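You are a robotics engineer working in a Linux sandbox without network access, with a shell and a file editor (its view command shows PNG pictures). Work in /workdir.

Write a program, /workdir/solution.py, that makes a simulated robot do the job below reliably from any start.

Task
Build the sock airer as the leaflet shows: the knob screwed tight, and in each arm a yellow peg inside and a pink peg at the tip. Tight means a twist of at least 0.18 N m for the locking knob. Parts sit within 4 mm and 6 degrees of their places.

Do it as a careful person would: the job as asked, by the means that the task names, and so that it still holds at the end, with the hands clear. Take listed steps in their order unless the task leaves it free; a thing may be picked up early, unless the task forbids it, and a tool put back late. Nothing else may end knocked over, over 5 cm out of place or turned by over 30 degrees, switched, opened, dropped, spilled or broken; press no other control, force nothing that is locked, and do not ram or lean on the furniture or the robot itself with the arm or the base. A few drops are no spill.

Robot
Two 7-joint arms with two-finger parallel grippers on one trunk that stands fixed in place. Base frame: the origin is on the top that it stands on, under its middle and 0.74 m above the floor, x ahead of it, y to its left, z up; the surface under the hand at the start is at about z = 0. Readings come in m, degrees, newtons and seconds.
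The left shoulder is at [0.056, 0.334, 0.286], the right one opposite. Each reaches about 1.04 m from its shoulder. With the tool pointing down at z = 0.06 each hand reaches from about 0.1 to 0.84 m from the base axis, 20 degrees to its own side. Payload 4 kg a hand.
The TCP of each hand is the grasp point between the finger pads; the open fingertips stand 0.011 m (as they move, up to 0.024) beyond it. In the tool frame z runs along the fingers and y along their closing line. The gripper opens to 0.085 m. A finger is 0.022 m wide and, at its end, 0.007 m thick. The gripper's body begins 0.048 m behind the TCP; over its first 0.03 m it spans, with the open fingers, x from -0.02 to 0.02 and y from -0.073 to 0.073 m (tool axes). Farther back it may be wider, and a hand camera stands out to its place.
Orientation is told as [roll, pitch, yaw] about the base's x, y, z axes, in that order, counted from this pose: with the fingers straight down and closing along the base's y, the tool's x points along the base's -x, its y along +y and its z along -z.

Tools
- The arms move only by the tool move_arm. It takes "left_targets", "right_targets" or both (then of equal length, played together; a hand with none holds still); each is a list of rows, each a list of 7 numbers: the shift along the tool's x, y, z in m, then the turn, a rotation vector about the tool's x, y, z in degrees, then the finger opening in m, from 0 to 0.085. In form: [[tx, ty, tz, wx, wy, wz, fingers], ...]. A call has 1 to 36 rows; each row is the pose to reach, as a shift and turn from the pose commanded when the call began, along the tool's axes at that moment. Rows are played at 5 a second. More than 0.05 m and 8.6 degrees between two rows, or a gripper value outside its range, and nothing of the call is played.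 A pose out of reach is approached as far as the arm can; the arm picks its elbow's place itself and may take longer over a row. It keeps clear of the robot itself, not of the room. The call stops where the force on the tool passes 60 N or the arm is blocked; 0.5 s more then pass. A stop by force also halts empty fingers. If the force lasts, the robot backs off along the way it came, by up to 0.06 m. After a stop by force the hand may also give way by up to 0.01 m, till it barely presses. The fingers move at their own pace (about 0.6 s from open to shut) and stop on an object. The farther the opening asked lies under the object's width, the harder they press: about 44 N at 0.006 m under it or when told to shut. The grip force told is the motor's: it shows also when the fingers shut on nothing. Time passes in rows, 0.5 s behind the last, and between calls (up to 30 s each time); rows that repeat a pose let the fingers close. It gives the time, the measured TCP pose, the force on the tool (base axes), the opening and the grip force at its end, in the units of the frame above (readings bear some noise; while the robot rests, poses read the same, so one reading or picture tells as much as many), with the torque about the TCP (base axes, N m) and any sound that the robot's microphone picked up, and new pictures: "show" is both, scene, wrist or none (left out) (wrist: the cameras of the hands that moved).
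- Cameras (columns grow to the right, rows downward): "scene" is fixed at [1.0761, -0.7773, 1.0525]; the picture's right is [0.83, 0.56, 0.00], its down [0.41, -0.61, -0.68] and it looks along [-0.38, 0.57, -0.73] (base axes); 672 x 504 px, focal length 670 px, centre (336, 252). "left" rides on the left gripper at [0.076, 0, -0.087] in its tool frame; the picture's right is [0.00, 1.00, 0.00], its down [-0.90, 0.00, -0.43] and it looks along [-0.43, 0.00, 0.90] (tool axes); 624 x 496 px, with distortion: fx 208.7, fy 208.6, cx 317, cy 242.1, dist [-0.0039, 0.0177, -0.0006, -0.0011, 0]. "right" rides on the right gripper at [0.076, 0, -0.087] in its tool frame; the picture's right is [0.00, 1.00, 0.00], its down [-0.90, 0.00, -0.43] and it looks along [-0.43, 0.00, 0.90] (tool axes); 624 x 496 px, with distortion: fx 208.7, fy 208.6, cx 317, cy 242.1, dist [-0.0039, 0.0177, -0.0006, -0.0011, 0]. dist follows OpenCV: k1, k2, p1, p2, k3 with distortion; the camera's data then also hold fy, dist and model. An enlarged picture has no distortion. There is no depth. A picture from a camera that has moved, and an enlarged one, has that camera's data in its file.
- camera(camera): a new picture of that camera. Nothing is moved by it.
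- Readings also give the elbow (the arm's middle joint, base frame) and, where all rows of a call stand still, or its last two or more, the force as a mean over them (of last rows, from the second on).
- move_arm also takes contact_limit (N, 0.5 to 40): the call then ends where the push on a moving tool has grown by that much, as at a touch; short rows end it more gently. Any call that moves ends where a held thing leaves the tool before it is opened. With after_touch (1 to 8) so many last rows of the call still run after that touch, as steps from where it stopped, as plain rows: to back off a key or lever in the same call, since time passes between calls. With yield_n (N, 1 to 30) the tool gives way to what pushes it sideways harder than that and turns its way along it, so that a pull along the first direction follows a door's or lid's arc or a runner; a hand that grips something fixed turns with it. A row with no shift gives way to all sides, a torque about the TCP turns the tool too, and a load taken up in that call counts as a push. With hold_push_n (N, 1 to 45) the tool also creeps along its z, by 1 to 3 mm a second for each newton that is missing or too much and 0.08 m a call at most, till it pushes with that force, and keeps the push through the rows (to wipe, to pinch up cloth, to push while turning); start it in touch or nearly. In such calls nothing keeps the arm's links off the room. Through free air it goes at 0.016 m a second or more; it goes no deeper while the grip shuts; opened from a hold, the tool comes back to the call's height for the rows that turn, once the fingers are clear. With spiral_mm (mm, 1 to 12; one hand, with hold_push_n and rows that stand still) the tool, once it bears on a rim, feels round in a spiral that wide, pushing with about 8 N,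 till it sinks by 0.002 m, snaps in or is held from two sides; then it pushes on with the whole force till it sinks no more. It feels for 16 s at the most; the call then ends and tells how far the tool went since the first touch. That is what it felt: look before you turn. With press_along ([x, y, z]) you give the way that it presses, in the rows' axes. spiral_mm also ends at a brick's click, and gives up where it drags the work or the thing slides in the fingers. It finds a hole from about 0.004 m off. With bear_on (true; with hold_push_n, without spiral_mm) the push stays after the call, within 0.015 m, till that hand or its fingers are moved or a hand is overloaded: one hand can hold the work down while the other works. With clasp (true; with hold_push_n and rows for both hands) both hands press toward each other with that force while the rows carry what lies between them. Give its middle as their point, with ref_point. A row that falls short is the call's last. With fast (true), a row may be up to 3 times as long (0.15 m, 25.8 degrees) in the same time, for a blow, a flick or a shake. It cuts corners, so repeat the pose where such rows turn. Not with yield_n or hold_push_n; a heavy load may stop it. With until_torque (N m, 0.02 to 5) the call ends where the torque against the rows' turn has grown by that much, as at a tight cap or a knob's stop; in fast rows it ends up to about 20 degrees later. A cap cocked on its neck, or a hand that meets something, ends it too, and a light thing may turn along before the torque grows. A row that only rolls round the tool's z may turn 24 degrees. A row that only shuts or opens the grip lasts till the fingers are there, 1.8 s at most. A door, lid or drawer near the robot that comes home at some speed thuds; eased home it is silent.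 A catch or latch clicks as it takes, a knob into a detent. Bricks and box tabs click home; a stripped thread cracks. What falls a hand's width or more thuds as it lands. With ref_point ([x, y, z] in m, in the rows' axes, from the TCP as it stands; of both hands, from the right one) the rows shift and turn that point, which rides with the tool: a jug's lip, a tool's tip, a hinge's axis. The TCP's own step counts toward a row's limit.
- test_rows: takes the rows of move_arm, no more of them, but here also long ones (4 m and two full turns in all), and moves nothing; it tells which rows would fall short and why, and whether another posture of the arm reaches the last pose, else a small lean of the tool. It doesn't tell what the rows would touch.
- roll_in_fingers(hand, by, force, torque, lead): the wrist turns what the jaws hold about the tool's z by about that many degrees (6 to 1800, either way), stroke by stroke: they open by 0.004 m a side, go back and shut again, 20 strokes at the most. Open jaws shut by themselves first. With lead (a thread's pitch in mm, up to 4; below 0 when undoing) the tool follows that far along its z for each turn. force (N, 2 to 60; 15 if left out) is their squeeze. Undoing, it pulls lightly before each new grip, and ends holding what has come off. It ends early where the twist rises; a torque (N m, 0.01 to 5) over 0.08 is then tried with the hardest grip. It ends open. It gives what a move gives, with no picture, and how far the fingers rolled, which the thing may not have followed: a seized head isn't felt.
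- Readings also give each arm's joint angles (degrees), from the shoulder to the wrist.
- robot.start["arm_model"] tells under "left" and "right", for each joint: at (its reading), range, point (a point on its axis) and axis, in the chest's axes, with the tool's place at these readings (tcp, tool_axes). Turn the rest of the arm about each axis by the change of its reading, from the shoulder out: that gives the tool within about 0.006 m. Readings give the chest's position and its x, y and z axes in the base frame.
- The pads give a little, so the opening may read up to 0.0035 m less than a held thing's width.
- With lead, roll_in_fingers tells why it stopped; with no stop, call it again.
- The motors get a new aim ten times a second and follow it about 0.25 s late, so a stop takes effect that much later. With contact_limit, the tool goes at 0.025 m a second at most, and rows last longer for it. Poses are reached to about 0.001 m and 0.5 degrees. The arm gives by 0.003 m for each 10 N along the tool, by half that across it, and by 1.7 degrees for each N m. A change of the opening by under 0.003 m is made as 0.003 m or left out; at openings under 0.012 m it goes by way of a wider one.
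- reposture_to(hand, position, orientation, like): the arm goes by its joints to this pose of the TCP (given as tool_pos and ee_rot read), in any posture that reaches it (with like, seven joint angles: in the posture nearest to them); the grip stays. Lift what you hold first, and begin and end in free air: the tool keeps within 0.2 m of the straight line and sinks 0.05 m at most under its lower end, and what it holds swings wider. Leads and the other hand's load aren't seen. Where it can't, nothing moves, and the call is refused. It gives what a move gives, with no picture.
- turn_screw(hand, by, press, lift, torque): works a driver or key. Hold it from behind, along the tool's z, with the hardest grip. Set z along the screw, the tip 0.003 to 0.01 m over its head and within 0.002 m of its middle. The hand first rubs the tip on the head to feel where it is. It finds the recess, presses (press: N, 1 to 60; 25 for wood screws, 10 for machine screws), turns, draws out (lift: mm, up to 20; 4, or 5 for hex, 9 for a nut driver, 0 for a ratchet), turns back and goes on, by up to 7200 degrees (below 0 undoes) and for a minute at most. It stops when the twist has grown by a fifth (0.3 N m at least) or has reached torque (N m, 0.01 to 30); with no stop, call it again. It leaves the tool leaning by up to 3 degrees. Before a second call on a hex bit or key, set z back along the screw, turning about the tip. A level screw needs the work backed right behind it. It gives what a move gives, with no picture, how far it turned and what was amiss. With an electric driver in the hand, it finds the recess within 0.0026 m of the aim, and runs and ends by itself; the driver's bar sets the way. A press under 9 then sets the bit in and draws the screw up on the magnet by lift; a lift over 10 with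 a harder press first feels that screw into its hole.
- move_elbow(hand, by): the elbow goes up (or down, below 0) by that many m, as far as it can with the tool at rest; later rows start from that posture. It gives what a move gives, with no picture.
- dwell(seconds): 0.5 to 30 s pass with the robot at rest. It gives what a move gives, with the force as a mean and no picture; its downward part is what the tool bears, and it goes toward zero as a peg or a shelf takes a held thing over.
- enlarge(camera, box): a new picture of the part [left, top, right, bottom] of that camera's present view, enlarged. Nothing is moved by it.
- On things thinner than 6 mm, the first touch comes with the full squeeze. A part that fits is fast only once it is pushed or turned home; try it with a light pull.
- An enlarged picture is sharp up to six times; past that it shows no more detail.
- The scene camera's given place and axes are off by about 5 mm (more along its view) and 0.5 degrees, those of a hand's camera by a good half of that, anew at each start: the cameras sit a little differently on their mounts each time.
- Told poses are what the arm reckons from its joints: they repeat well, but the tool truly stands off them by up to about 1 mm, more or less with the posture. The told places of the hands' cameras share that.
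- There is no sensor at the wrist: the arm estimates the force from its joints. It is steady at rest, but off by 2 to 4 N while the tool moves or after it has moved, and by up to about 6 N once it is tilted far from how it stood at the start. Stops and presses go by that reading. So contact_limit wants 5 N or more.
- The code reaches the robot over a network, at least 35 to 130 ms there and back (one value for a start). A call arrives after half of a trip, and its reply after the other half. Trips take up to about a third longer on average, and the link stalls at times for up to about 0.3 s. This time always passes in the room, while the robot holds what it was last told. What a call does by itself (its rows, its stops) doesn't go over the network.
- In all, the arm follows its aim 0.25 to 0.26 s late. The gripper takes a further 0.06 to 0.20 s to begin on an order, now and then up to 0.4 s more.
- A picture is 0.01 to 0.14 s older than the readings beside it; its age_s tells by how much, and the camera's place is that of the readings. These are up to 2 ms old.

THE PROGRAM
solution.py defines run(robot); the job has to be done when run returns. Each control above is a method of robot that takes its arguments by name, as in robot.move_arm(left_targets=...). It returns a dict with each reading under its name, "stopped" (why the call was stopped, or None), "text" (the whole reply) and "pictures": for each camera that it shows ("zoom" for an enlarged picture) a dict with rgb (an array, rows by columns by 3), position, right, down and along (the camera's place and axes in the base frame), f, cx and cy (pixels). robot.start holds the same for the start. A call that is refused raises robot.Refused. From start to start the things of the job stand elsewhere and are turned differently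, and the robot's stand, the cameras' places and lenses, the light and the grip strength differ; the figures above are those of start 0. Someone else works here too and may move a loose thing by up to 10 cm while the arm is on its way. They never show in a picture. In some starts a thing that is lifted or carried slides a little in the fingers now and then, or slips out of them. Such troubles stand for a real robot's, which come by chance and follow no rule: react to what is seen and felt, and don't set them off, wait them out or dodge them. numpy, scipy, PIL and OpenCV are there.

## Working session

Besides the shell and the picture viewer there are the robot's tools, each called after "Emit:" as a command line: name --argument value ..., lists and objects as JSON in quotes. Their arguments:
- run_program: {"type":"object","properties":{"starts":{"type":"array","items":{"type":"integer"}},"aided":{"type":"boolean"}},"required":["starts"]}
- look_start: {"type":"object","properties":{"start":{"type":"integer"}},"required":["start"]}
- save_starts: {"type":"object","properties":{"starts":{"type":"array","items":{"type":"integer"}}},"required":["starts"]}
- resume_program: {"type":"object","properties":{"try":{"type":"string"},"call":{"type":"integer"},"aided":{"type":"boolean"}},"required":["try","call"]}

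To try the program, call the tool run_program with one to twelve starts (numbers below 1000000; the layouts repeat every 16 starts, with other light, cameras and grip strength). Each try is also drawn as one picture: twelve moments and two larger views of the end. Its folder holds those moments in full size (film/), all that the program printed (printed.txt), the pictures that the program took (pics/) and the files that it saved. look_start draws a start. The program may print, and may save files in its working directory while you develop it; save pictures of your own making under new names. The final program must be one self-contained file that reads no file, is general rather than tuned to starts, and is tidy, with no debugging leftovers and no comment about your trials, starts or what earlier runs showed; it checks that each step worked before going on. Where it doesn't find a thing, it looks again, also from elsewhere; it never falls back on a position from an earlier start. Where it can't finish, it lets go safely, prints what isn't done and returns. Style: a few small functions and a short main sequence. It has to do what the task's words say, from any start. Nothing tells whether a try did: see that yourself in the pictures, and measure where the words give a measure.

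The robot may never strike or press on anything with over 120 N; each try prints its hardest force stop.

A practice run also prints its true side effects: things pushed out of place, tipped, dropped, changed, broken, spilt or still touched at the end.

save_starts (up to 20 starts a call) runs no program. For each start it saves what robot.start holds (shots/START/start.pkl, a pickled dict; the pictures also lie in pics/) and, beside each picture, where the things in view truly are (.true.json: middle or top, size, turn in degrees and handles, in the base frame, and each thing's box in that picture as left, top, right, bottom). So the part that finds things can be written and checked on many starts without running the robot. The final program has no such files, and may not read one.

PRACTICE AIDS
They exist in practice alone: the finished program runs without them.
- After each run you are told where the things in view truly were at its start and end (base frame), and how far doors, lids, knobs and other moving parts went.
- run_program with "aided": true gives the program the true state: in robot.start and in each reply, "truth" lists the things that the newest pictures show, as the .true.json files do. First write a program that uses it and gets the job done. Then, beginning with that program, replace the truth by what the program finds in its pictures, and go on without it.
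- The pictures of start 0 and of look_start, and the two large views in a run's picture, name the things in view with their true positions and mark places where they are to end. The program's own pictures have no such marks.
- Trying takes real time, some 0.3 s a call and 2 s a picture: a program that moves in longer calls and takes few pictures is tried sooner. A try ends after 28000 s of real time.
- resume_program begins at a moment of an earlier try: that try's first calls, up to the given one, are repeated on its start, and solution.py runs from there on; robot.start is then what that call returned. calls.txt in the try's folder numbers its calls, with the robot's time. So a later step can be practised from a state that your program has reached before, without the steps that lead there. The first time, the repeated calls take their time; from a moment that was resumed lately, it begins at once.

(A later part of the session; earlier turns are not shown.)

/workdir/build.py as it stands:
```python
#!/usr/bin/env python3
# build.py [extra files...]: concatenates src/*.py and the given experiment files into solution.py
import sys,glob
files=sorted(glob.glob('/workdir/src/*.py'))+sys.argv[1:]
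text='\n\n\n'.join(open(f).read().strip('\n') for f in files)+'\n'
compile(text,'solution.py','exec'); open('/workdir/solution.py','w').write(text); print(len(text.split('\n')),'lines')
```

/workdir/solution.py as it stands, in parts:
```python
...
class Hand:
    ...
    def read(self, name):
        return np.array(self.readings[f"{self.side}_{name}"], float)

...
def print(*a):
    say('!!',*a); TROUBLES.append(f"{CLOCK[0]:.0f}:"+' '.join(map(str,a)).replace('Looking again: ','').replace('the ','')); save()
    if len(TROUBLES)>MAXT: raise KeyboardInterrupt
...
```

```bash
cd /workdir && cat src/20_vision.py
```

```text
# ---------------------------------------------------------------- pictures and model fitting

def ramp(value, low, high):
    return np.clip((value - low) / (high - low), 0, 1)


class View:
    """A picture without distortion or colour cast, its camera's pose, and the hands that stood in the way."""

    def __init__(self, picture, mount, white, hands):
        axes = Rotation.from_matrix(np.c_[picture["right"], picture["down"], picture["along"]]).as_matrix()
        self.told = pose(picture["position"], axes)
        self.T, self.hands = self.told @ mount, list(hands)
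        self.f, self.centre = picture["f"], np.array([picture["cx"], picture["cy"]]) - 0.5
        self.image = cv2.GaussianBlur(np.minimum(picture["rgb"] / white, 255 / white.max()).astype(np.float32), (0, 0), 0.8)
        self.glare = (picture["rgb"].min(axis=2) > 222).astype(np.float32)
        self.size = np.array(self.image.shape[1::-1])
        self.tints, self.patch_lists, self.ridge_maps = {}, {}, {}

    @property
    def eye(self):
        return self.T[:3, 3]

    def project(self, points):
        p = apply(inverse(self.T), points)
        return self.f * p[..., :2] / np.maximum(p[..., 2:], 1e-3) + self.centre

    def shows(self, uv, border=4):
        return np.all((uv > border) & (uv < self.size - 1 - border), axis=-1)

    def pixels_per_mm(self, point):
        return self.f * MM / np.linalg.norm(point - self.eye)

    def rays(self, uv):
        uv = np.asarray(uv, float)
        return unit(np.concatenate([(uv - self.centre) / self.f, np.ones_like(uv[..., :1])], axis=-1) @ self.T[:3, :3].T)

    def ground(self, uv, z):
        """Where the pixels' rays come down to a height."""
        rays = self.rays(uv)
        return self.eye + rays * (z - self.eye[2]) / np.minimum(rays[..., 2:], -0.05)

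    def cover(self, bodies, margin):
        """A coarse mask of the pixels whose view of the table the bodies block."""
        uv = np.stack(np.meshgrid(*(np.arange(0, length, 4) + 1.5 for length in self.size)), axis=2)
        mask = hidden(self.ground(uv, 0.0).reshape(-1, 3), self.eye, bodies, margin).reshape(uv.shape[:2])
        return np.kron(mask, np.ones((4, 4), bool))[:self.size[1], :self.size[0]]

    @cached_property
    def tone(self):
        """A picture in which the green table is dark, grey things lighter and white ones lightest."""
        r, g = np.log(self.image[..., 0] + 12), np.log(self.image[..., 1] + 12)
        return r + 1.5 * np.minimum(r - g, 0.1)

    def ridges(self, slack):
        """At half size and for twelve directions: how surely an edge runs that way within slack pixels."""
        if slack not in self.ridge_maps:
            small = cv2.pyrDown(self.image)
            gx, gy = (cv2.Sobel(small, -1, *order) / (8 * (small.mean(axis=2, keepdims=True) + 40)) for order in ((1, 0), (0, 1)))
            whole = np.sum(gx ** 2 + gy ** 2, axis=2) + 1e-9
            across = [np.sum((gx * np.cos(a) - gy * np.sin(a)) ** 2, axis=2) for a in np.radians(np.arange(0, 180, 15))]
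            sure = [ramp(part / whole, 0.8, 0.93) * whole / (whole + 0.05 ** 2) for part in across]
            self.ridge_maps[slack] = np.array([cv2.GaussianBlur(cv2.dilate(layer, np.ones((3, 3)), iterations=slack // 2),
                                                                (0, 0), 0.5 + slack / 3) for layer in sure])
        return self.ridge_maps[slack]

    def tint(self, colour):
        """For each pixel, from 0 to 1, how surely it has that colour."""
        if colour not in self.tints:
            light = self.image.max(axis=2)
            r, g, b = np.moveaxis(self.image, 2, 0) / (light + 12)
            tint = {"yellow": lambda: ramp(np.minimum(g, 2 * r - g) - b + 0.08 * ramp(light, 140, 210), 0.24, 0.31),
                    "pink": lambda: ramp(np.minimum(2 * (r - g), r + b - 2 * g), 0.11, 0.17),
                    "blue": lambda: ramp(b - np.maximum(r, g), 0.1, 0.22)}[colour]().astype(np.float32)
            glare = self.image.min(axis=2) > 205
            self.tints[colour] = np.where(glare, cv2.morphologyEx(tint, cv2.MORPH_CLOSE, np.ones((9, 9))), tint)
        return self.tints[colour]

    def mask(self, colour):
        """The pixels that surely have a colour, with thin lines across it closed."""
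        sure = cv2.blur(self.tint(colour), (2, 2))
        return cv2.morphologyEx(sure, cv2.MORPH_CLOSE, np.ones((1 + 2 * round(0.002 * self.f),) * 2)) > 0.75

    def patches(self, colour):
        """Far points along the rays of some pixels of a colour, and for each the number of its patch."""
        if colour not in self.patch_lists:
            labels = ndimage.label(self.mask(colour))[0][::5, ::5]
            self.patch_lists[colour] = self.eye + self.rays(5 * np.argwhere(labels)[:, ::-1]), labels[labels > 0]
        return self.patch_lists[colour]


def sample(image, uv):
    uv = uv.astype(np.float32)
    return cv2.remap(image, uv[..., 0], uv[..., 1], cv2.INTER_LINEAR, borderMode=cv2.BORDER_REPLICATE)


def hidden(points, eye, bodies, margin=0.5 * MM):
    """Whether any of the bodies lies between each point and the eye."""
    result = np.zeros(len(points), bool)
    rays = points - eye
    for body in bodies:
        along = np.clip((rays @ (body.middle - eye)) / np.sum(rays * rays, axis=1), 0, 1)
        near = np.linalg.norm(eye + along[:, None] * rays - body.middle, axis=1) < body.solid.radius + margin
        near &= ~result
        if near.any():
            local = inverse(body.T)
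            result[near] = body.solid.hides(apply(local, points[near]), apply(local, eye), margin)
    return result


def coverage(body, view, others):
    """The share that a body explains of the patches of its colour that it touches, apart from its like and the hands."""
    if not body.colour:
        return 1.0
    points, numbers = view.patches(body.colour)
    inside = hidden(points, view.eye, [body], 0.8 * MM)
    rest = points[np.isin(numbers, numbers[inside]) & ~inside]
    stray = ~hidden(rest, view.eye, [*view.hands, *(other for other in others if other.colour == body.colour)], 2 * MM)
    return inside.sum() / max(inside.sum() + stray.sum(), 1)


def visible_edges(body, view, others):
    """The body's edge points that the view should show, and which of them are on an outline."""
    edges, eye = body.solid.edges, apply(inverse(body.T), view.eye)
    sight = unit(eye - edges.points)
    face1, face2 = np.sum(sight * edges.n1, axis=1), np.sum(sight * edges.n2, axis=1)
    outline = face1 * face2 < 0
    i = np.flatnonzero(outline | (edges.sharp & (np.minimum(face1, face2) > 0.08)))
    i = i[view.shows(view.project(apply(body.T, edges.points[i])))]
    i = i[~body.solid.hides(edges.points[i], eye, -0.03 * MM)]
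    i = i[~hidden(apply(body.T, edges.points[i]), view.eye, [*others, *view.hands])]
    return i, outline[i]


Match = namedtuple("Match", "slope offset weight found length normal")


def match_edges(body, view, visible, sigma):
    """Looks across each visible edge point for the picture's edge, some sigma pixels to either side.

    Gives the pixels that the point moves for a nudge of the body, the pixels that it should move,
    a weight, how well an edge was found there (0 to 1), the pixels of edge that it stands for and its normal.
    """
    (i, outline), edges, R = visible, body.solid.edges, body.T[:3, :3]
    points = apply(body.T, edges.points[i])
    uv = view.project(points)
    tangent = view.project(points + edges.along[i] @ R.T) - uv
    length, tangent = np.linalg.norm(tangent, axis=1), unit(tangent)
    normal = tangent[:, ::-1] * [-1, 1]
    local = apply(inverse(view.T), points)
    slope = np.c_[normal, -np.sum(normal * local[:, :2], axis=1) / local[:, 2]] @ view.T[:3, :3].T
    slope *= view.f / local[:, 2:]
    outward = np.where(np.sum(slope * ((edges.n1 + edges.n2)[i] @ R.T), axis=1) < 0, -1, 1)[:, None]
    normal, slope = normal * outward, slope * outward

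    steps = np.arange(-int(2.5 * sigma + 4), int(2.5 * sigma + 4) + 1)
    line = uv[:, None] + steps[:, None] * normal[:, None]
    profile = sum(sample(view.image, line + k * tangent[:, None]) for k in (-1.5, 0, 1.5)) / 3
    gradient = np.linalg.norm(profile[:, 2:] - profile[:, :-2], axis=2) / 2
    before, here, after = gradient[:, :-2], gradient[:, 1:-1], gradient[:, 2:]
    peak = (here >= before) & (here > after)
    offset = steps[2:-2] + peak * 0.5 * (before - after) / np.minimum(before - 2 * here + after, -1e-6)
    contrast = (here / (profile[:, 2:-2].mean(axis=2) + 40)) ** 2
    found = contrast / (contrast + 0.025 ** 2)
    if body.colour:
        tint, glare = sample(view.tint(body.colour), line), sample(view.glare, line)
        inner, outer, maybe = tint[:, :-4], tint[:, 4:], np.maximum(0.1 + 0.9 * tint, 0.6 * glare)
        found = np.where(outline[:, None], np.maximum(found * maybe[:, :-4] * (1 - 0.4 * outer), inner - outer),
                         found * np.maximum(maybe[:, :-4], maybe[:, 4:]))
        length *= 1 - 0.8 * glare[:, np.abs(steps) <= 4].min(axis=1)
    found = found * peak * np.exp(-0.5 * (offset / sigma) ** 2)
    best = np.arange(len(i)), found.argmax(axis=1)
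    length = np.minimum(length, 20) * np.where(outline, 1.0, 0.6)
    return Match(np.c_[slope, np.cross(points - body.T[:3, 3], slope)], offset[best],
                 found[best] * length / (8 * sigma ** 2), found[best], length, normal)


def robust_step(slope, offset, weight, sigma, stiffness, pull):
    """The nudge that best explains the edge offsets, against a spring that pulls to the prior pose."""
    x = np.zeros(slope.shape[1])
    for k in range(3):
        w = weight / (1 + ((offset - slope @ x) / (sigma * (1.5, 0.8, 0.5)[k])) ** 2)
        x = np.linalg.solve(slope.T @ (slope * w[:, None]) + stiffness, slope.T @ (w * offset) + stiffness @ pull)
    return x


def spring(mm, degrees, axes=np.eye(3)):
    """Stiffness of a prior on a pose, from its spread along and about the given axes."""
    spread = np.r_[np.broadcast_to(mm, 3) * MM, np.radians(np.broadcast_to(degrees, 3))]
    both = np.kron(np.eye(2), axes)
    return both @ np.diag(spread ** -2.0) @ both.T


def search_widths(first, last):
    count = int(np.ceil(np.log(first / last) / np.log(1.6)))
    return [first, *np.geomspace(first, last, count + 1), last]


class Fit(namedtuple("Fit", "T score seen weakest covered", defaults=(0, 0, 0, 1))):
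    """A pose and what speaks for it.

    Score is the share of the visible edges found there, and weakest that share in the worst direction.
    Seen is the length of edge in view, in mm. Covered is the share of the colour there that is explained.
    """

    @property
    def evidence(self):
        return (self.score * self.covered ** 2 - 0.35) * self.seen


def slide(body, view, others, reach, count=1):
    """Slides the body across the view, by up to reach (mm), to places where its edges roughly meet the picture's."""
    (i, outline), edges, scale = visible_edges(body, view, others), body.solid.edges, view.pixels_per_mm(body.middle)
    if not len(i):
        return []
    uv, ahead = (view.project(apply(body.T, edges.points[i] + k * edges.along[i])) for k in (0, 1))
    way = np.rint(np.arctan2(*(ahead - uv).T) / np.pi * 12).astype(int) % 12
    length = np.linalg.norm(ahead - uv, axis=1) / scale * np.where(outline, 1.0, 0.6)
    shifts = np.array(list(itertools.product(np.arange(-reach, reach + 0.1, 1.25), repeat=2)))
    x, y = np.clip(np.rint((uv + scale * shifts[:, None]) / 2).astype(int), 0, view.size // 2 - 1).T
    score = length @ view.ridges(round(0.45 * scale))[way[:, None], y, x] / length.sum()
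    places = []
    for _ in range(count):
        best = score.argmax()
        places.append(Fit(shifted(body.T, view.T[:3, :2] @ shifts[best] * MM), score[best], length.sum()))
        score[np.linalg.norm(shifts - shifts[best], axis=1) < 2] = 0
    return places


def fit(body, views, others=(), stiffness=spring(5, 10), search=2.0):
    """Fits the body's pose to the edges in the views, looking up to about twice search (mm) away."""
    moved, finest = body.at(body.T), 0.15 if len(views) == 1 else 0.3
    for k, width in enumerate(search_widths(search, finest)):
        if k % 2 == 0:
            shown = [(view, visible_edges(moved, view, others)) for view in views]
            shown = [(view, visible) for view, visible in shown if len(visible[0])]
        if not shown:
            return Fit(body.T)
        scales = [view.pixels_per_mm(moved.middle) for view, _ in shown]
        sigmas = [max(width * scale, 1.2) for scale in scales]
        matches = [match_edges(moved, view, visible, sigma) for (view, visible), sigma in zip(shown, sigmas)]
        slope, offset, weight, found, length, normal = (np.concatenate(column) for column in zip(*matches))
        counts = [len(m.offset) for m in matches]
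        moved.T = nudged(moved.T, robust_step(slope, offset, weight, np.repeat(sigmas, counts), stiffness,
                                              difference(body.T, moved.T)))
    shares = np.linalg.solve((normal.T * length) @ normal + 0.01 * np.eye(2), (normal.T * length * found) @ normal)
    return Fit(moved.T, found @ length / length.sum(), np.sum(length / np.repeat(scales, counts)),
               np.linalg.eigvals(shares).real.min(), coverage(moved, views[0], others))


def best_fit(body, starts, views, others, stiffness, search, enough=1.0):
    """The best of the fits from several starting poses; it stops at one that is good enough."""
    fits = []
    for T in starts:
        fits.append(fit(body.at(T), views, others, stiffness, search))
        if min(fits[-1].score, fits[-1].covered) >= enough:
            break
    return max(fits, key=lambda found: found.evidence, default=Fit(body.T))


def refit(body, view, others, stiffness, reach, besides=()):
    """Fits a body that should be within reach (mm) of its pose, or of one of some other poses besides."""
    ray, slid = unit(body.middle - view.eye), []
    give = stiffness[:3, :3] @ ray / (ray @ stiffness[:3, :3] @ ray)
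    for T in (body.T, *besides):
        for found in slide(body.at(T), view, others, reach, 3):
            start = shifted(found.T, -ray * (give @ (found.T[:3, 3] - T[:3, 3])))
            slid.append(found._replace(T=start, covered=coverage(body.at(start), view, others) ** 0.5))
    starts = [found.T for found in sorted(slid, key=lambda found: -found.evidence)[:5 + len(besides) // 8]]
    return best_fit(body, [body.T, *starts], [view], others, stiffness, 1.5, 0.93)


def calibrate(body, views, stiffness):
    """How a hand camera truly sits against its told place, from its views of one body at rest."""
    mount, moved = np.eye(4), body.at(body.T)
    both = np.block([[stiffness, np.zeros((6, 6))], [np.zeros((6, 6)), spring(4, 0.3)]])
    for width in search_widths(8.0, 0.25):
        columns = []
        for view in views:
            view.T = view.told @ mount
            sigma = max(width * view.pixels_per_mm(moved.middle), 1.2)
            m = match_edges(moved, view, visible_edges(moved, view, ()), sigma)
            R, lever = view.told[:3, :3], np.cross(np.eye(3), view.eye - moved.T[:3, 3])
            carried = np.block([[R, lever @ R], [np.zeros((3, 3)), R]])
            columns.append((np.c_[m.slope, -m.slope @ carried], m.offset, m.weight, np.full(len(m.offset), sigma)))
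        x = robust_step(*map(np.concatenate, zip(*columns)), both,
                        np.r_[difference(body.T, moved.T), difference(np.eye(4), mount)])
        moved.T, mount = nudged(moved.T, x[:6]), nudged(mount, x[6:])
    for view in views:
        view.T = view.told @ mount
    return mount, moved.T
```

```bash
cd /workdir && cat src/50_search.py
```

```text
# ---------------------------------------------------------------- searching pictures for things

def outline(corners, step, closed=True):
    """For each side of a counter-clockwise polygon in mm: points along it, and the way that it faces."""
    corners = np.array(corners, float)[:, :2]
    return [(np.linspace(a, b, 2 * int(np.ceil(np.linalg.norm(b - a) / step)) + 1)[1::2] * MM,
             np.degrees(np.arctan2(a[0] - b[0], b[1] - a[1])))
            for a, b in zip(corners, np.roll(corners, -1, axis=0)[:None if closed else -1])]


class Chart:
    """The views laid flat at one height: for 24 directions, how surely the tone falls that way in each cell."""

    def __init__(self, views, blocking, z, centre, half, cell, slack):
        x, y = (np.arange(c - h, c + h, cell) for c, h in zip(centre, half))
        self.cell, self.grid = cell, np.stack(np.broadcast_arrays(x[:, None], y, z), axis=2)
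        total, weight = np.zeros((24, len(x), len(y)), np.float32), np.full((len(x), len(y)), 1e-3, np.float32)
        for view in views:
            uv = view.project(self.grid)
            free = view.shows(uv) * (1 - sample(view.cover([*view.hands, *blocking], 0.004).astype(np.float32), uv))
            free *= unit(view.eye - self.grid)[..., 2] ** 3
            tone = sample(view.tone, uv)
            fall = -cv2.Sobel(tone, -1, 0, 1) / 8, -cv2.Sobel(tone, -1, 1, 0) / 8
            size = np.hypot(*fall) + 1e-6
            sure = size ** 2 / (size ** 2 + 0.05 ** 2)
            for k, angle in enumerate(np.radians(np.arange(0, 360, 15), dtype=np.float32)):
                aligned = ramp((fall[0] * np.cos(angle) + fall[1] * np.sin(angle)) / size, 0.88, 0.97)
                total[k] += free * cv2.dilate(sure * aligned, np.ones((slack, slack)))
            weight += free
        self.edges = total / weight

    def matches(self, sides, yaws, apart, count):
        """The places and turns at which an outline fits best, as (score, pose)."""
        pad = int(max(np.linalg.norm(points, axis=1).max() for points, _ in sides) / self.cell) + 2
        edges, (rows, columns) = np.pad(self.edges, ((0, 0), (pad, pad), (pad, pad))), self.edges.shape[1:]
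        best, turned = np.zeros((2, rows, columns), np.float32)
        for yaw in yaws:
            score = 0
            for points, facing in sides:
                layer = edges[round((facing + yaw) / 15) % 24]
                cells = np.rint(points @ turn(Z, yaw)[:2, :2].T / self.cell).astype(int) + pad
                score = score + np.sqrt(sum(layer[i:i + rows, j:j + columns] for i, j in cells) / len(cells))
            turned[score > best] = yaw
            best = np.maximum(best, score)
        smooth, found = cv2.GaussianBlur(best, (0, 0), 1.2), []
        for _ in range(count):
            at = np.unravel_index(smooth.argmax(), smooth.shape)
            found.append((best[at] / len(sides), upright(self.grid[at] * [1, 1, 0], turned[at])))
            smooth[np.linalg.norm(self.grid - self.grid[at], axis=2) < apart] = 0
        return found


Fixture = namedtuple("Fixture", "solid sides yaws flips")
FIXTURES = {
    "leaflet": Fixture(LEAFLET, outline([(-20, -212), (0, -210), (0, -70), (0, 70), (0, 210), (-20, 212)], 16, False),
                       range(-100, 101, 2), [0]),
    "stand": Fixture(STAND, outline(lathe((80, 0)), 30), [0], [0]),
    "peg tray": Fixture(PEG_TRAY, outline(rect(-138.5, 138.5, 113.5, 0), 25), range(0, 180, 2), [0, 180]),
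    "arm tray": Fixture(ARM_TRAY, outline(rect(-148.5, 148.5, 98.5, 0), 25), range(0, 180, 2), [0, 180]),
}


def standing(mm, degrees):
    """Stiffness of the prior on a thing that stands on the table."""
    return spring((mm, mm, 0.3), (0.1, 0.1, degrees))


def find_fixture(fixture, chart, views, others):
    """The best fit of a fixture among the places where the chart shows its outline."""
    starts = [T @ upright((0, 0, 0), flip) for _, T in chart.matches(fixture.sides, fixture.yaws, 0.03, 3)
              for flip in fixture.flips]
    return best_fit(Body(fixture.solid, starts[0]), starts, views, others, standing(10, 5), 6.0)


BAR_SIDES = outline([(-56, -8), (0, -8), (56, -8), (56, 8), (0, 8), (-56, 8)], 8)
UPRIGHT = np.array([turn(Z, yaw) for yaw in range(0, 180, 4)])
ATTITUDES = np.array([turn(Z, yaw) @ turn(Y, pitch) @ turn(Z, roll) for pitch in range(0, 181, 15)
                      for yaw in range(0, 360 if pitch % 180 else 1, 15) for roll in range(0, 180, 15)])


def blobs(view, colour, known):
    """The patches of a colour that no known body explains, each as its pixels, with their area in mm2."""
    labels, _ = ndimage.label(view.mask(colour) & ~view.cover([*view.hands, *known], 0.002))
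    patches = [np.c_[x, y] for y, x in ndimage.value_indices(labels, ignore_value=0).values()]
    return [(uv, len(uv) / view.pixels_per_mm(view.ground(uv.mean(axis=0), 0.03)) ** 2) for uv in patches]


def sightings(kind, view, known, centre):
    """Rough poses at which a wide view may show a part of this kind, the likeliest first."""
    if kind.colour:
        least, most = (25, 2500) if kind.solid is PEG else (500, 12000)
        spots = [view.ground(uv.mean(axis=0), 0.03) for uv, area in blobs(view, kind.colour, known) if least < area < most]
        spots = sorted(spots, key=lambda spot: np.linalg.norm(spot - centre))
        return [pose(spot) for spot in spots if np.linalg.norm(spot - centre) < 0.35]
    chart = Chart([view], known, 0.025, centre[:2], (0.3, 0.3), 0.0025, 5)
    return [shifted(T, Z * 0.025) for score, T in chart.matches(BAR_SIDES, range(0, 180, 3), 0.025, 10) if score > 0.6]


def along_ray(view, point, z):
    return view.ground(view.project(point), z)


def bar_guesses(view, rough, others):
    """Poses of an arm that is seen as a light bar: the best for either end first and for each face up."""
    lies = [*itertools.product((-30, 0, 30), (-25, 0, 25), [0.02]), (0, 0, 0.009), (0, 0, 0.033), (0, -12, 0.02), (0, 12, 0.02)]
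    for end, face in itertools.product((0, 180), (0, 90, 180, 270)):
        slid = []
        for (roll, pitch, z), yaw in itertools.product(lies, (-4, 0, 4)):
            R = rough[:3, :3] @ turn(Z, end + yaw) @ turn(Y, pitch) @ turn(X, face + roll)
            slid += slide(Body(ARM, pose(along_ray(view, rough[:3, 3], z), R) @ pose((-0.0504, 0, -0.005))), view, others, 12.5)
        yield from (found.T for found in sorted(slid, key=lambda found: -found.evidence)[:3])


def patch_at(view, colour, point, others):
    """The pixels of the patch of a colour that lies at a point."""
    patches = [uv for uv, area in blobs(view, colour, [body for body in others if body.colour == colour]) if area > 20]
    return min(patches, key=lambda uv: np.linalg.norm(uv - view.project(point), axis=1).min() - 0.1 * np.sqrt(len(uv)),
               default=np.zeros((0, 2)))


def patch_guesses(kind, view, patch, attitudes, count):
    """Poses of a part, in some of the given attitudes, whose outline would be like that of a patch."""
    sight = pointing(view.eye, view.rays(patch.mean(axis=0)))
    angles = np.radians(np.arange(0, 360, 15))
    ways = np.c_[np.cos(angles), np.sin(angles)]
    rays = view.rays(patch) @ sight[:3, :3]
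    seen = ((rays[:, :2] / rays[:, 2:]) @ ways.T).max(axis=0)
    corners = kind.solid.corners[ConvexHull(kind.solid.corners).vertices] - kind.solid.middle
    turned = corners @ attitudes.transpose(0, 2, 1)
    model = (turned @ (sight[:3, :2] @ ways.T)).max(axis=1)
    resting = (0.004 - turned[..., 2].min(axis=1) - view.eye[2]) / sight[2, 2]
    distance = np.minimum(model.mean(axis=1) / seen.mean(), resting + 0.004)
    misfit = seen * distance[:, None] - model
    shift = misfit @ ways / (len(ways) / 2)
    misfit = np.sqrt(np.mean((misfit - shift @ ways.T) ** 2, axis=1)) + 0.01 * np.abs(resting - distance)
    for _ in range(count):
        i = misfit.argmin()
        yield pose(apply(sight, np.r_[shift[i], distance[i]]), attitudes[i]) @ pose(-kind.solid.middle)
        for spin in kind.spins:
            misfit[np.einsum("nij,ij->n", attitudes, attitudes[i] @ spin[:3, :3]) > 1 + 2 * np.cos(np.radians(22))] = np.inf


def peg_guesses(peg, view, patch, others):
    """Poses of a peg that lies flat or stands at a patch, for when a part of it is hidden."""
    slid = []
    for pitch, roll, z in ((90, 0, 0.013), (90, 90, 0.01), (0, 0, 0.036)):
        for yaw in range(0, 360 if pitch else 180, 10):
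            R = turn(Z, yaw) @ turn(Y, pitch) @ turn(Z, roll)
            slid += slide(peg.at(pose(view.ground(patch.mean(axis=0), z), R)), view, others, 12.5)
    slid = [found._replace(covered=coverage(peg.at(found.T), view, others)) for found in slid]
    return [found.T for found in sorted(slid, key=lambda found: -found.evidence)[:4]]


def resting_fit(part, view, others):
    """Fits a loose part, and again at the distance from the camera at which it rests on what lies beneath."""
    part = part.at(fit(part, [view], others, spring((4, 4, 8), 12, view.T[:3, :3]), 2.0).T)
    ray = unit(part.middle - view.eye) * MM
    depth = min(range(-9, 10), key=lambda d: abs(clearance(part.at(shifted(part.T, d * ray)), others, 0.01)) / MM + 0.3 * abs(d))
    return fit(part.at(shifted(part.T, depth * ray)), [view], others, spring((4, 4, 1), 6, view.T[:3, :3]), 1.5)


def slot_fits(peg, view, patch, others):
    """The fit of a peg in the slot of the peg holder that its patch is seen at, if there is one."""
    head = view.ground(patch.mean(axis=0), (HOLDER_TOP + 8) * MM)
    slots = [tray.T @ upright(np.r_[slot, HOLDER_TOP] * MM, 90) for tray in others if tray.solid is PEG_TRAY for slot in SLOTS]
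    return [refit(peg.at(T), view, others, spring((3, 3, 0.3), (1, 1, 5)), 5)
            for T in slots if np.linalg.norm(head - apply(T, Z * 0.008)) < 0.01]


def identify(kind, view, rough, others, likely=None):
    """The best fit of a part of this kind to what an enlarged view shows at a rough place or a likely pose."""
    def resting(starts):
        fits = (resting_fit(part.at(T), view, others) for T in starts)
        return [found for found in fits if clearance(part.at(found.T), others, 0) > (-0.006 if found.weakest > 0.75 else -0.004)
                and (kind.colour or found.seen > 140 and found.weakest > 0.42)]

    def merit(found):
        flat, sunk = np.abs(found.T[2, :3]).max() > 0.99, -clearance(part.at(found.T), others, -MM)
        return found.evidence * found.score * (1.3 if flat else 1) * (1 - sunk / 0.015)

    part = Part(kind, rough)
    patch = patch_at(view, kind.colour, rough[:3, 3], others) if kind.colour else None
    if kind.colour and not len(patch):
        return Fit(rough)
    for found in slot_fits(part, view, patch, others) if kind.solid is PEG else ():
        if found.score > 0.42 and found.covered > 0.85:
            return found
    fits = [] if likely is None else resting([refit(part.at(likely), view, others, spring(4, 5), 6).T])
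    if not any(found.score > 0.82 and found.covered > 0.9 for found in fits):
        fits += resting([*patch_guesses(kind, view, patch, UPRIGHT, 2), *patch_guesses(kind, view, patch, ATTITUDES, 12)]
                        if kind.colour else bar_guesses(view, rough, others))
        fits += resting(peg_guesses(part, view, patch, others) if kind.solid is PEG else ())
    if fits and kind is ARMS:
        fits += resting([max(fits, key=merit).T @ OTHER_FACE])
    return max(fits, key=merit, default=Fit(rough))
```

```bash
cd /workdir && python3 build.py && cp -r src tmp/src_027 && cp solution.py tmp/solution_027.py && (python3 -m pyflakes solution.py 2>&1 | head); grep -nE "open\(|pickle|truth|imwrite|debug|TODO|trial|print\(" solution.py; awk 'length>140' solution.py | wc -l; python3 - <<'E'
import ast,re
s=open('/workdir/solution.py').read(); t=ast.parse(s)
names=[n.name for n in ast.walk(t) if isinstance(n,(ast.FunctionDef,ast.ClassDef))]+[x.id for n in t.body if isinstance(n,ast.Assign) for tg in n.targets for x in ast.walk(tg) if isinstance(x,ast.Name)]
print('unused:',[n for n in names if len(re.findall(r'\b'+n+r'\b',s))<2])
E
df -h /workdir | tail -1
```

```text
2170 lines
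python3.13: No module named pyflakes
2152:            print(f"Looking again: {problem}.")
2169:    print("Not done: " + ", ".join(undone) if undone else "The airer is built.")
0
unused: []
/dev/vda        252G  6.3G   75G   8% /
```

Emit:
run_program --starts '[128,129,130,131,132,133,134,135]'

```text
start 128: the program ran to its end; ended at 1136 s after 801 calls; force stops 0; side effects: none; picture: runs/027_start128/film.png
truly, at the start (base frame, m): airer stand middle [0.565, -0.019, 0.077], turned -172.0 degrees; airer hub middle [0.445, 0.195, 0.017], turned 90.0 degrees; airer arm middle [0.621, -0.416, 0.017], turned 169.0 degrees; yellow sock peg middle [0.613, 0.097, 0.024], turned 153.0 degrees; pink sock peg middle [0.615, 0.223, 0.029], turned 90.0 degrees; airer arm middle [0.591, -0.337, 0.023], turned 96.0 degrees; yellow sock peg middle [0.615, 0.267, 0.029], turned 90.0 degrees; pink sock peg middle [0.615, 0.311, 0.029], turned 90.0 degrees; airer arm middle [0.545, -0.345, 0.023], turned 96.0 degrees; yellow sock peg middle [0.57, 0.223, 0.029], turned 90.0 degrees; pink sock peg middle [0.541, 0.118, 0.024], turned -131.0 degrees; airer arm middle [0.5, -0.371, 0.023], turned 87.0 degrees; yellow sock peg middle [0.57, 0.311, 0.029], turned 90.0 degrees; pink sock peg middle [0.57, 0.267, 0.029], turned 90.0 degrees; airer arm middle [0.454, -0.354, 0.023], turned 96.0 degrees; yellow sock peg middle [0.525, 0.179, 0.029], turned 90.0 degrees
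truly, at the end (base frame, m): airer stand middle [0.565, -0.019, 0.077], turned -172.0 degrees; airer hub middle [0.565, -0.019, 0.118], turned 8.0 degrees; airer arm middle [0.492, -0.03, 0.125], turned -172.0 degrees; yellow sock peg middle [0.61, -0.078, 0.132], turned -51.0 degrees; pink sock peg middle [0.521, -0.125, 0.132], turned 67.0 degrees; airer arm middle [0.638, -0.009, 0.125], turned 8.0 degrees; yellow sock peg middle [0.638, -0.009, 0.132], turned 8.0 degrees; pink sock peg middle [0.609, 0.087, 0.132], turned -112.0 degrees; airer arm middle [0.52, 0.039, 0.125], turned 128.0 degrees; yellow sock peg middle [0.521, 0.039, 0.132], turned 128.0 degrees; pink sock peg middle [0.68, -0.003, 0.132], turned -171.0 degrees; airer arm middle [0.537, -0.087, 0.125], turned -113.0 degrees; yellow sock peg middle [0.537, -0.087, 0.132], turned 66.0 degrees; pink sock peg middle [0.451, -0.036, 0.132], turned 8.0 degrees; airer arm middle [0.611, -0.078, 0.125], turned -52.0 degrees; yellow sock peg middle [0.493, -0.03, 0.132], turned 8.0 degrees
The airer is built.

start 129: the program ran to its end; ended at 1228 s after 864 calls; force stops 0; side effects: none; picture: runs/027_start129/film.png
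truly, at the start (base frame, m): airer stand middle [0.499, -0.08, 0.077], turned 110.0 degrees; airer hub middle [0.404, 0.17, 0.017], turned 92.0 degrees; airer arm middle [0.591, -0.428, 0.008], turned -99.0 degrees; yellow sock peg middle [0.557, 0.096, 0.024], turned -137.0 degrees; pink sock peg middle [0.565, 0.223, 0.029], turned 90.0 degrees; airer arm middle [0.541, -0.33, 0.023], turned 90.0 degrees; yellow sock peg middle [0.565, 0.267, 0.029], turned 90.0 degrees; pink sock peg middle [0.565, 0.311, 0.029], turned 90.0 degrees; airer arm middle [0.495, -0.33, 0.023], turned 90.0 degrees; yellow sock peg middle [0.52, 0.223, 0.029], turned 90.0 degrees; pink sock peg middle [0.417, 0.099, 0.024], turned -114.0 degrees; airer arm middle [0.449, -0.33, 0.023], turned 90.0 degrees; yellow sock peg middle [0.52, 0.311, 0.029], turned 90.0 degrees; pink sock peg middle [0.52, 0.267, 0.029], turned 90.0 degrees; airer arm middle [0.403, -0.33, 0.023], turned 90.0 degrees; yellow sock peg middle [0.502, 0.123, 0.019], turned -74.0 degrees
truly, at the end (base frame, m): airer stand middle [0.499, -0.079, 0.077], turned 110.0 degrees; airer hub middle [0.499, -0.079, 0.118], turned 49.0 degrees; airer arm middle [0.524, -0.149, 0.125], turned -71.0 degrees; yellow sock peg middle [0.524, -0.148, 0.132], turned 111.0 degrees; pink sock peg middle [0.612, -0.102, 0.132], turned 169.0 degrees; airer arm middle [0.571, -0.094, 0.125], turned -11.0 degrees; yellow sock peg middle [0.473, -0.011, 0.132], turned 110.0 degrees; pink sock peg middle [0.425, -0.168, 0.132], turned 49.0 degrees; airer arm middle [0.473, -0.011, 0.125], turned 111.0 degrees; yellow sock peg middle [0.547, -0.024, 0.132], turned 50.0 degrees; pink sock peg middle [0.538, -0.188, 0.132], turned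 109.0 degrees; airer arm middle [0.452, -0.135, 0.125], turned -130.0 degrees; yellow sock peg middle [0.452, -0.135, 0.132], turned -131.0 degrees; pink sock peg middle [0.458, 0.028, 0.132], turned 110.0 degrees; airer arm middle [0.547, -0.024, 0.125], turned 49.0 degrees; yellow sock peg middle [0.571, -0.094, 0.132], turned 168.0 degrees
Looking again: the fingers did not get the part.
The airer is built.

start 130: the program ran to its end; ended at 1150 s after 810 calls; force stops 0; side effects: none; picture: runs/027_start130/film.png
truly, at the start (base frame, m): airer stand middle [0.582, -0.103, 0.077], turned -117.0 degrees; airer hub middle [0.445, 0.145, 0.017], turned 90.0 degrees; airer arm middle [0.656, -0.304, 0.02], turned -107.0 degrees; yellow sock peg middle [0.615, 0.129, 0.029], turned 90.0 degrees; pink sock peg middle [0.615, 0.173, 0.029], turned 90.0 degrees; airer arm middle [0.615, -0.44, 0.02], turned 82.0 degrees; yellow sock peg middle [0.615, 0.217, 0.029], turned 90.0 degrees; pink sock peg middle [0.575, 0.373, 0.024], turned 160.0 degrees; airer arm middle [0.553, -0.385, 0.023], turned 90.0 degrees; yellow sock peg middle [0.57, 0.173, 0.029], turned 90.0 degrees; pink sock peg middle [0.57, 0.129, 0.029], turned 90.0 degrees; airer arm middle [0.507, -0.385, 0.023], turned 90.0 degrees; yellow sock peg middle [0.57, 0.261, 0.029], turned 90.0 degrees; pink sock peg middle [0.57, 0.217, 0.029], turned 90.0 degrees; airer arm middle [0.461, -0.385, 0.023], turned 90.0 degrees; yellow sock peg middle [0.525, 0.129, 0.029], turned 90.0 degrees
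truly, at the end (base frame, m): airer stand middle [0.582, -0.104, 0.077], turned -117.0 degrees; airer hub middle [0.582, -0.103, 0.118], turned -177.0 degrees; airer arm middle [0.656, -0.101, 0.125], turned 2.0 degrees; yellow sock peg middle [0.549, -0.169, 0.132], turned 63.0 degrees; pink sock peg middle [0.698, -0.1, 0.132], turned -177.0 degrees; airer arm middle [0.509, -0.106, 0.125], turned -177.0 degrees; yellow sock peg middle [0.543, -0.042, 0.132], turned 123.0 degrees; pink sock peg middle [0.638, -0.002, 0.132], turned -118.0 degrees; airer arm middle [0.549, -0.169, 0.125], turned -117.0 degrees; yellow sock peg middle [0.617, -0.039, 0.132], turned -117.0 degrees; pink sock peg middle [0.531, -0.206, 0.132], turned 62.0 degrees; airer arm middle [0.623, -0.165, 0.125], turned -56.0 degrees; yellow sock peg middle [0.655, -0.101, 0.132], turned -178.0 degrees; pink sock peg middle [0.52, -0.007, 0.132], turned 123.0 degrees; airer arm middle [0.617, -0.039, 0.125], turned 61.0 degrees; yellow sock peg middle [0.622, -0.164, 0.132], turned -57.0 degrees
The airer is built.

start 131: the program ran to its end; ended at 1086 s after 768 calls; force stops 0; side effects: none; picture: runs/027_start131/film.png
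truly, at the start (base frame, m): airer stand middle [0.544, -0.061, 0.077], turned -42.0 degrees; airer hub middle [0.445, 0.195, 0.017], turned 90.0 degrees; airer arm middle [0.636, -0.381, 0.015], turned -92.0 degrees; yellow sock peg middle [0.615, 0.179, 0.029], turned 90.0 degrees; pink sock peg middle [0.615, 0.223, 0.029], turned 90.0 degrees; airer arm middle [0.583, -0.32, 0.023], turned 92.0 degrees; yellow sock peg middle [0.615, 0.267, 0.029], turned 90.0 degrees; pink sock peg middle [0.615, 0.311, 0.029], turned 90.0 degrees; airer arm middle [0.537, -0.322, 0.023], turned 92.0 degrees; yellow sock peg middle [0.57, 0.223, 0.029], turned 90.0 degrees; pink sock peg middle [0.578, 0.1, 0.024], turned -88.0 degrees; airer arm middle [0.491, -0.324, 0.023], turned 92.0 degrees; yellow sock peg middle [0.57, 0.311, 0.029], turned 90.0 degrees; pink sock peg middle [0.57, 0.267, 0.029], turned 90.0 degrees; airer arm middle [0.445, -0.326, 0.023], turned 92.0 degrees; yellow sock peg middle [0.53, 0.095, 0.024], turned -159.0 degrees
truly, at the end (base frame, m): airer stand middle [0.544, -0.062, 0.077], turned -42.0 degrees; airer hub middle [0.544, -0.061, 0.118], turned 19.0 degrees; airer arm middle [0.474, -0.084, 0.125], turned -161.0 degrees; yellow sock peg middle [0.613, -0.038, 0.132], turned 18.0 degrees; pink sock peg middle [0.458, 0.015, 0.132], turned 137.0 degrees; airer arm middle [0.489, -0.012, 0.126], turned 139.0 degrees; yellow sock peg middle [0.53, -0.133, 0.133], turned 76.0 degrees; pink sock peg middle [0.654, -0.024, 0.132], turned 19.0 degrees; airer arm middle [0.53, -0.133, 0.125], turned -100.0 degrees; yellow sock peg middle [0.558, 0.01, 0.132], turned -101.0 degrees; pink sock peg middle [0.631, -0.137, 0.132], turned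 138.0 degrees; airer arm middle [0.599, -0.11, 0.125], turned -41.0 degrees; yellow sock peg middle [0.489, -0.013, 0.132], turned 139.0 degrees; pink sock peg middle [0.523, -0.175, 0.132], turned -102.0 degrees; airer arm middle [0.559, 0.011, 0.126], turned 79.0 degrees; yellow sock peg middle [0.599, -0.109, 0.132], turned -41.0 degrees
The airer is built.

start 132: the program ran to its end; ended at 1161 s after 785 calls; force stops 0; side effects: none; picture: runs/027_start132/film.png
truly, at the start (base frame, m): airer stand middle [0.5, -0.073, 0.077], turned -46.0 degrees; airer hub middle [0.395, 0.195, 0.017], turned 90.0 degrees; airer arm middle [0.588, -0.358, 0.023], turned 94.0 degrees; yellow sock peg middle [0.565, 0.179, 0.029], turned 90.0 degrees; pink sock peg middle [0.565, 0.223, 0.029], turned 90.0 degrees; airer arm middle [0.542, -0.362, 0.023], turned 94.0 degrees; yellow sock peg middle [0.565, 0.267, 0.029], turned 90.0 degrees; pink sock peg middle [0.429, 0.422, 0.024], turned -180.0 degrees; airer arm middle [0.496, -0.365, 0.023], turned 94.0 degrees; yellow sock peg middle [0.52, 0.223, 0.029], turned 90.0 degrees; pink sock peg middle [0.52, 0.179, 0.029], turned 90.0 degrees; airer arm middle [0.451, -0.368, 0.023], turned 94.0 degrees; yellow sock peg middle [0.495, 0.411, 0.024], turned -108.0 degrees; pink sock peg middle [0.52, 0.267, 0.029], turned 90.0 degrees; airer arm middle [0.405, -0.371, 0.023], turned 94.0 degrees; yellow sock peg middle [0.475, 0.179, 0.029], turned 90.0 degrees
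truly, at the end (base frame, m): airer stand middle [0.5, -0.073, 0.077], turned -46.0 degrees; airer hub middle [0.5, -0.073, 0.118], turned 14.0 degrees; airer arm middle [0.552, -0.125, 0.125], turned -44.0 degrees; yellow sock peg middle [0.449, -0.02, 0.133], turned 134.0 degrees; pink sock peg middle [0.612, -0.044, 0.132], turned 14.0 degrees; airer arm middle [0.449, -0.02, 0.125], turned 134.0 degrees; yellow sock peg middle [0.52, -0.002, 0.132], turned -106.0 degrees; pink sock peg middle [0.582, -0.154, 0.132], turned 135.0 degrees; airer arm middle [0.48, -0.144, 0.125], turned -106.0 degrees; yellow sock peg middle [0.429, -0.092, 0.132], turned 14.0 degrees; pink sock peg middle [0.42, 0.009, 0.132], turned 133.0 degrees; airer arm middle [0.52, -0.002, 0.125], turned 75.0 degrees; yellow sock peg middle [0.571, -0.055, 0.132], turned -166.0 degrees; pink sock peg middle [0.389, -0.102, 0.132], turned -165.0 degrees; airer arm middle [0.571, -0.055, 0.125], turned 15.0 degrees; yellow sock peg middle [0.48, -0.143, 0.132], turned 74.0 degrees
The airer is built.

start 133: the program ran to its end; ended at 1317 s after 914 calls; force stops 0; side effects: none; picture: runs/027_start133/film.png
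truly, at the start (base frame, m): airer stand middle [0.473, -0.141, 0.077], turned -24.0 degrees; airer hub middle [0.445, 0.145, 0.017], turned 90.0 degrees; airer arm middle [0.629, -0.398, 0.023], turned 84.0 degrees; yellow sock peg middle [0.615, 0.129, 0.029], turned 90.0 degrees; pink sock peg middle [0.615, 0.173, 0.029], turned 90.0 degrees; airer arm middle [0.583, -0.393, 0.023], turned 84.0 degrees; yellow sock peg middle [0.615, 0.217, 0.029], turned 90.0 degrees; pink sock peg middle [0.61, 0.322, 0.024], turned 33.0 degrees; airer arm middle [0.537, -0.388, 0.023], turned 84.0 degrees; yellow sock peg middle [0.57, 0.173, 0.029], turned 90.0 degrees; pink sock peg middle [0.57, 0.129, 0.029], turned 90.0 degrees; airer arm middle [0.482, -0.443, 0.02], turned 96.0 degrees; yellow sock peg middle [0.57, 0.261, 0.029], turned 90.0 degrees; pink sock peg middle [0.57, 0.217, 0.029], turned 90.0 degrees; airer arm middle [0.446, -0.377, 0.023], turned 84.0 degrees; yellow sock peg middle [0.53, 0.093, 0.028], turned 169.0 degrees
truly, at the end (base frame, m): airer stand middle [0.474, -0.141, 0.077], turned -24.0 degrees; airer hub middle [0.474, -0.141, 0.118], turned -25.0 degrees; airer arm middle [0.467, -0.067, 0.126], turned 96.0 degrees; yellow sock peg middle [0.414, -0.182, 0.132], turned 36.0 degrees; pink sock peg middle [0.567, -0.073, 0.132], turned 36.0 degrees; airer arm middle [0.541, -0.171, 0.125], turned -24.0 degrees; yellow sock peg middle [0.467, -0.068, 0.132], turned -84.0 degrees; pink sock peg middle [0.38, -0.207, 0.132], turned 35.0 degrees; airer arm middle [0.534, -0.097, 0.125], turned 36.0 degrees; yellow sock peg middle [0.533, -0.098, 0.132], turned 36.0 degrees; pink sock peg middle [0.579, -0.188, 0.132], turned -26.0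 degrees; airer arm middle [0.482, -0.214, 0.125], turned -84.0 degrees; yellow sock peg middle [0.408, -0.109, 0.133], turned 155.0 degrees; pink sock peg middle [0.37, -0.092, 0.132], turned 156.0 degrees; airer arm middle [0.408, -0.109, 0.125], turned 155.0 degrees; yellow sock peg middle [0.541, -0.171, 0.132], turned 156.0 degrees
Looking again: the arm is not where it was.
The airer is built.

start 134: the program ran to its end; ended at 1105 s after 760 calls; force stops 0; side effects: none; picture: runs/027_start134/film.png
truly, at the start (base frame, m): airer stand middle [0.488, -0.054, 0.077], turned -13.0 degrees; airer hub middle [0.445, 0.195, 0.017], turned 90.0 degrees; airer arm middle [0.638, -0.302, 0.023], turned 96.0 degrees; yellow sock peg middle [0.613, 0.119, 0.024], turned 126.0 degrees; pink sock peg middle [0.615, 0.223, 0.029], turned 90.0 degrees; airer arm middle [0.617, -0.404, 0.008], turned -85.0 degrees; yellow sock peg middle [0.615, 0.267, 0.029], turned 90.0 degrees; pink sock peg middle [0.615, 0.311, 0.029], turned 90.0 degrees; airer arm middle [0.547, -0.312, 0.023], turned 96.0 degrees; yellow sock peg middle [0.57, 0.223, 0.029], turned 90.0 degrees; pink sock peg middle [0.57, 0.179, 0.029], turned 90.0 degrees; airer arm middle [0.495, -0.298, 0.023], turned -90.0 degrees; yellow sock peg middle [0.57, 0.311, 0.029], turned 90.0 degrees; pink sock peg middle [0.57, 0.267, 0.029], turned 90.0 degrees; airer arm middle [0.456, -0.322, 0.023], turned 96.0 degrees; yellow sock peg middle [0.561, 0.084, 0.024], turned 119.0 degrees
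truly, at the end (base frame, m): airer stand middle [0.488, -0.054, 0.077], turned -13.0 degrees; airer hub middle [0.488, -0.054, 0.118], turned -19.0 degrees; airer arm middle [0.545, -0.007, 0.125], turned 39.0 degrees; yellow sock peg middle [0.544, -0.007, 0.132], turned 41.0 degrees; pink sock peg middle [0.401, -0.128, 0.132], turned 40.0 degrees; airer arm middle [0.432, -0.101, 0.125], turned -139.0 degrees; yellow sock peg middle [0.42, -0.029, 0.132], turned 160.0 degrees; pink sock peg middle [0.51, -0.167, 0.132], turned -80.0 degrees; airer arm middle [0.474, 0.019, 0.125], turned 101.0 degrees; yellow sock peg middle [0.502, -0.126, 0.132], turned -79.0 degrees; pink sock peg middle [0.466, 0.06, 0.132], turned -81.0 degrees; airer arm middle [0.502, -0.126, 0.125], turned -79.0 degrees; yellow sock peg middle [0.474, 0.018, 0.132], turned -79.0 degrees; pink sock peg middle [0.38, -0.014, 0.132], turned -22.0 degrees; airer arm middle [0.419, -0.028, 0.125], turned 160.0 degrees; yellow sock peg middle [0.557, -0.077, 0.132], turned -18.0 degrees
The airer is built.

start 135: the program ran to its end; ended at 1216 s after 822 calls; force stops 0; side effects: none; picture: runs/027_start135/film.png
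truly, at the start (base frame, m): airer stand middle [0.403, -0.011, 0.077], turned -164.0 degrees; airer hub middle [0.212, 0.134, 0.017], turned 135.0 degrees; airer arm middle [0.732, -0.113, 0.023], turned 143.0 degrees; yellow sock peg middle [0.344, 0.243, 0.029], turned 135.0 degrees; pink sock peg middle [0.312, 0.274, 0.029], turned 135.0 degrees; airer arm middle [0.705, -0.149, 0.023], turned 143.0 degrees; yellow sock peg middle [0.281, 0.306, 0.029], turned 135.0 degrees; pink sock peg middle [0.25, 0.337, 0.029], turned 135.0 degrees; airer arm middle [0.677, -0.186, 0.023], turned 143.0 degrees; yellow sock peg middle [0.281, 0.243, 0.029], turned 135.0 degrees; pink sock peg middle [0.317, 0.165, 0.028], turned 153.0 degrees; airer arm middle [0.57, -0.175, 0.017], turned -128.0 degrees; yellow sock peg middle [0.204, 0.346, 0.028], turned -156.0 degrees; pink sock peg middle [0.25, 0.274, 0.029], turned 135.0 degrees; airer arm middle [0.622, -0.26, 0.023], turned 143.0 degrees; yellow sock peg middle [0.308, 0.119, 0.024], turned -47.0 degrees
truly, at the end (base frame, m): airer stand middle [0.403, -0.013, 0.077], turned -164.0 degrees; airer hub middle [0.403, -0.013, 0.118], turned 76.0 degrees; airer arm middle [0.385, -0.085, 0.125], turned -104.0 degrees; yellow sock peg middle [0.333, -0.033, 0.132], turned -164.0 degrees; pink sock peg middle [0.292, -0.044, 0.132], turned -164.0 degrees; airer arm middle [0.35, 0.038, 0.125], turned 136.0 degrees; yellow sock peg middle [0.42, 0.058, 0.132], turned -104.0 degrees; pink sock peg middle [0.32, 0.067, 0.132], turned 135.0 degrees; airer arm middle [0.474, 0.007, 0.125], turned 16.0 degrees; yellow sock peg middle [0.474, 0.007, 0.132], turned 15.0 degrees; pink sock peg middle [0.486, -0.093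, 0.132], turned -44.0 degrees; airer arm middle [0.332, -0.033, 0.125], turned -164.0 degrees; yellow sock peg middle [0.35, 0.038, 0.132], turned -45.0 degrees; pink sock peg middle [0.514, 0.019, 0.132], turned 16.0 degrees; airer arm middle [0.42, 0.059, 0.125], turned 76.0 degrees; yellow sock peg middle [0.456, -0.064, 0.132], turned -44.0 degrees
The airer is built.
```

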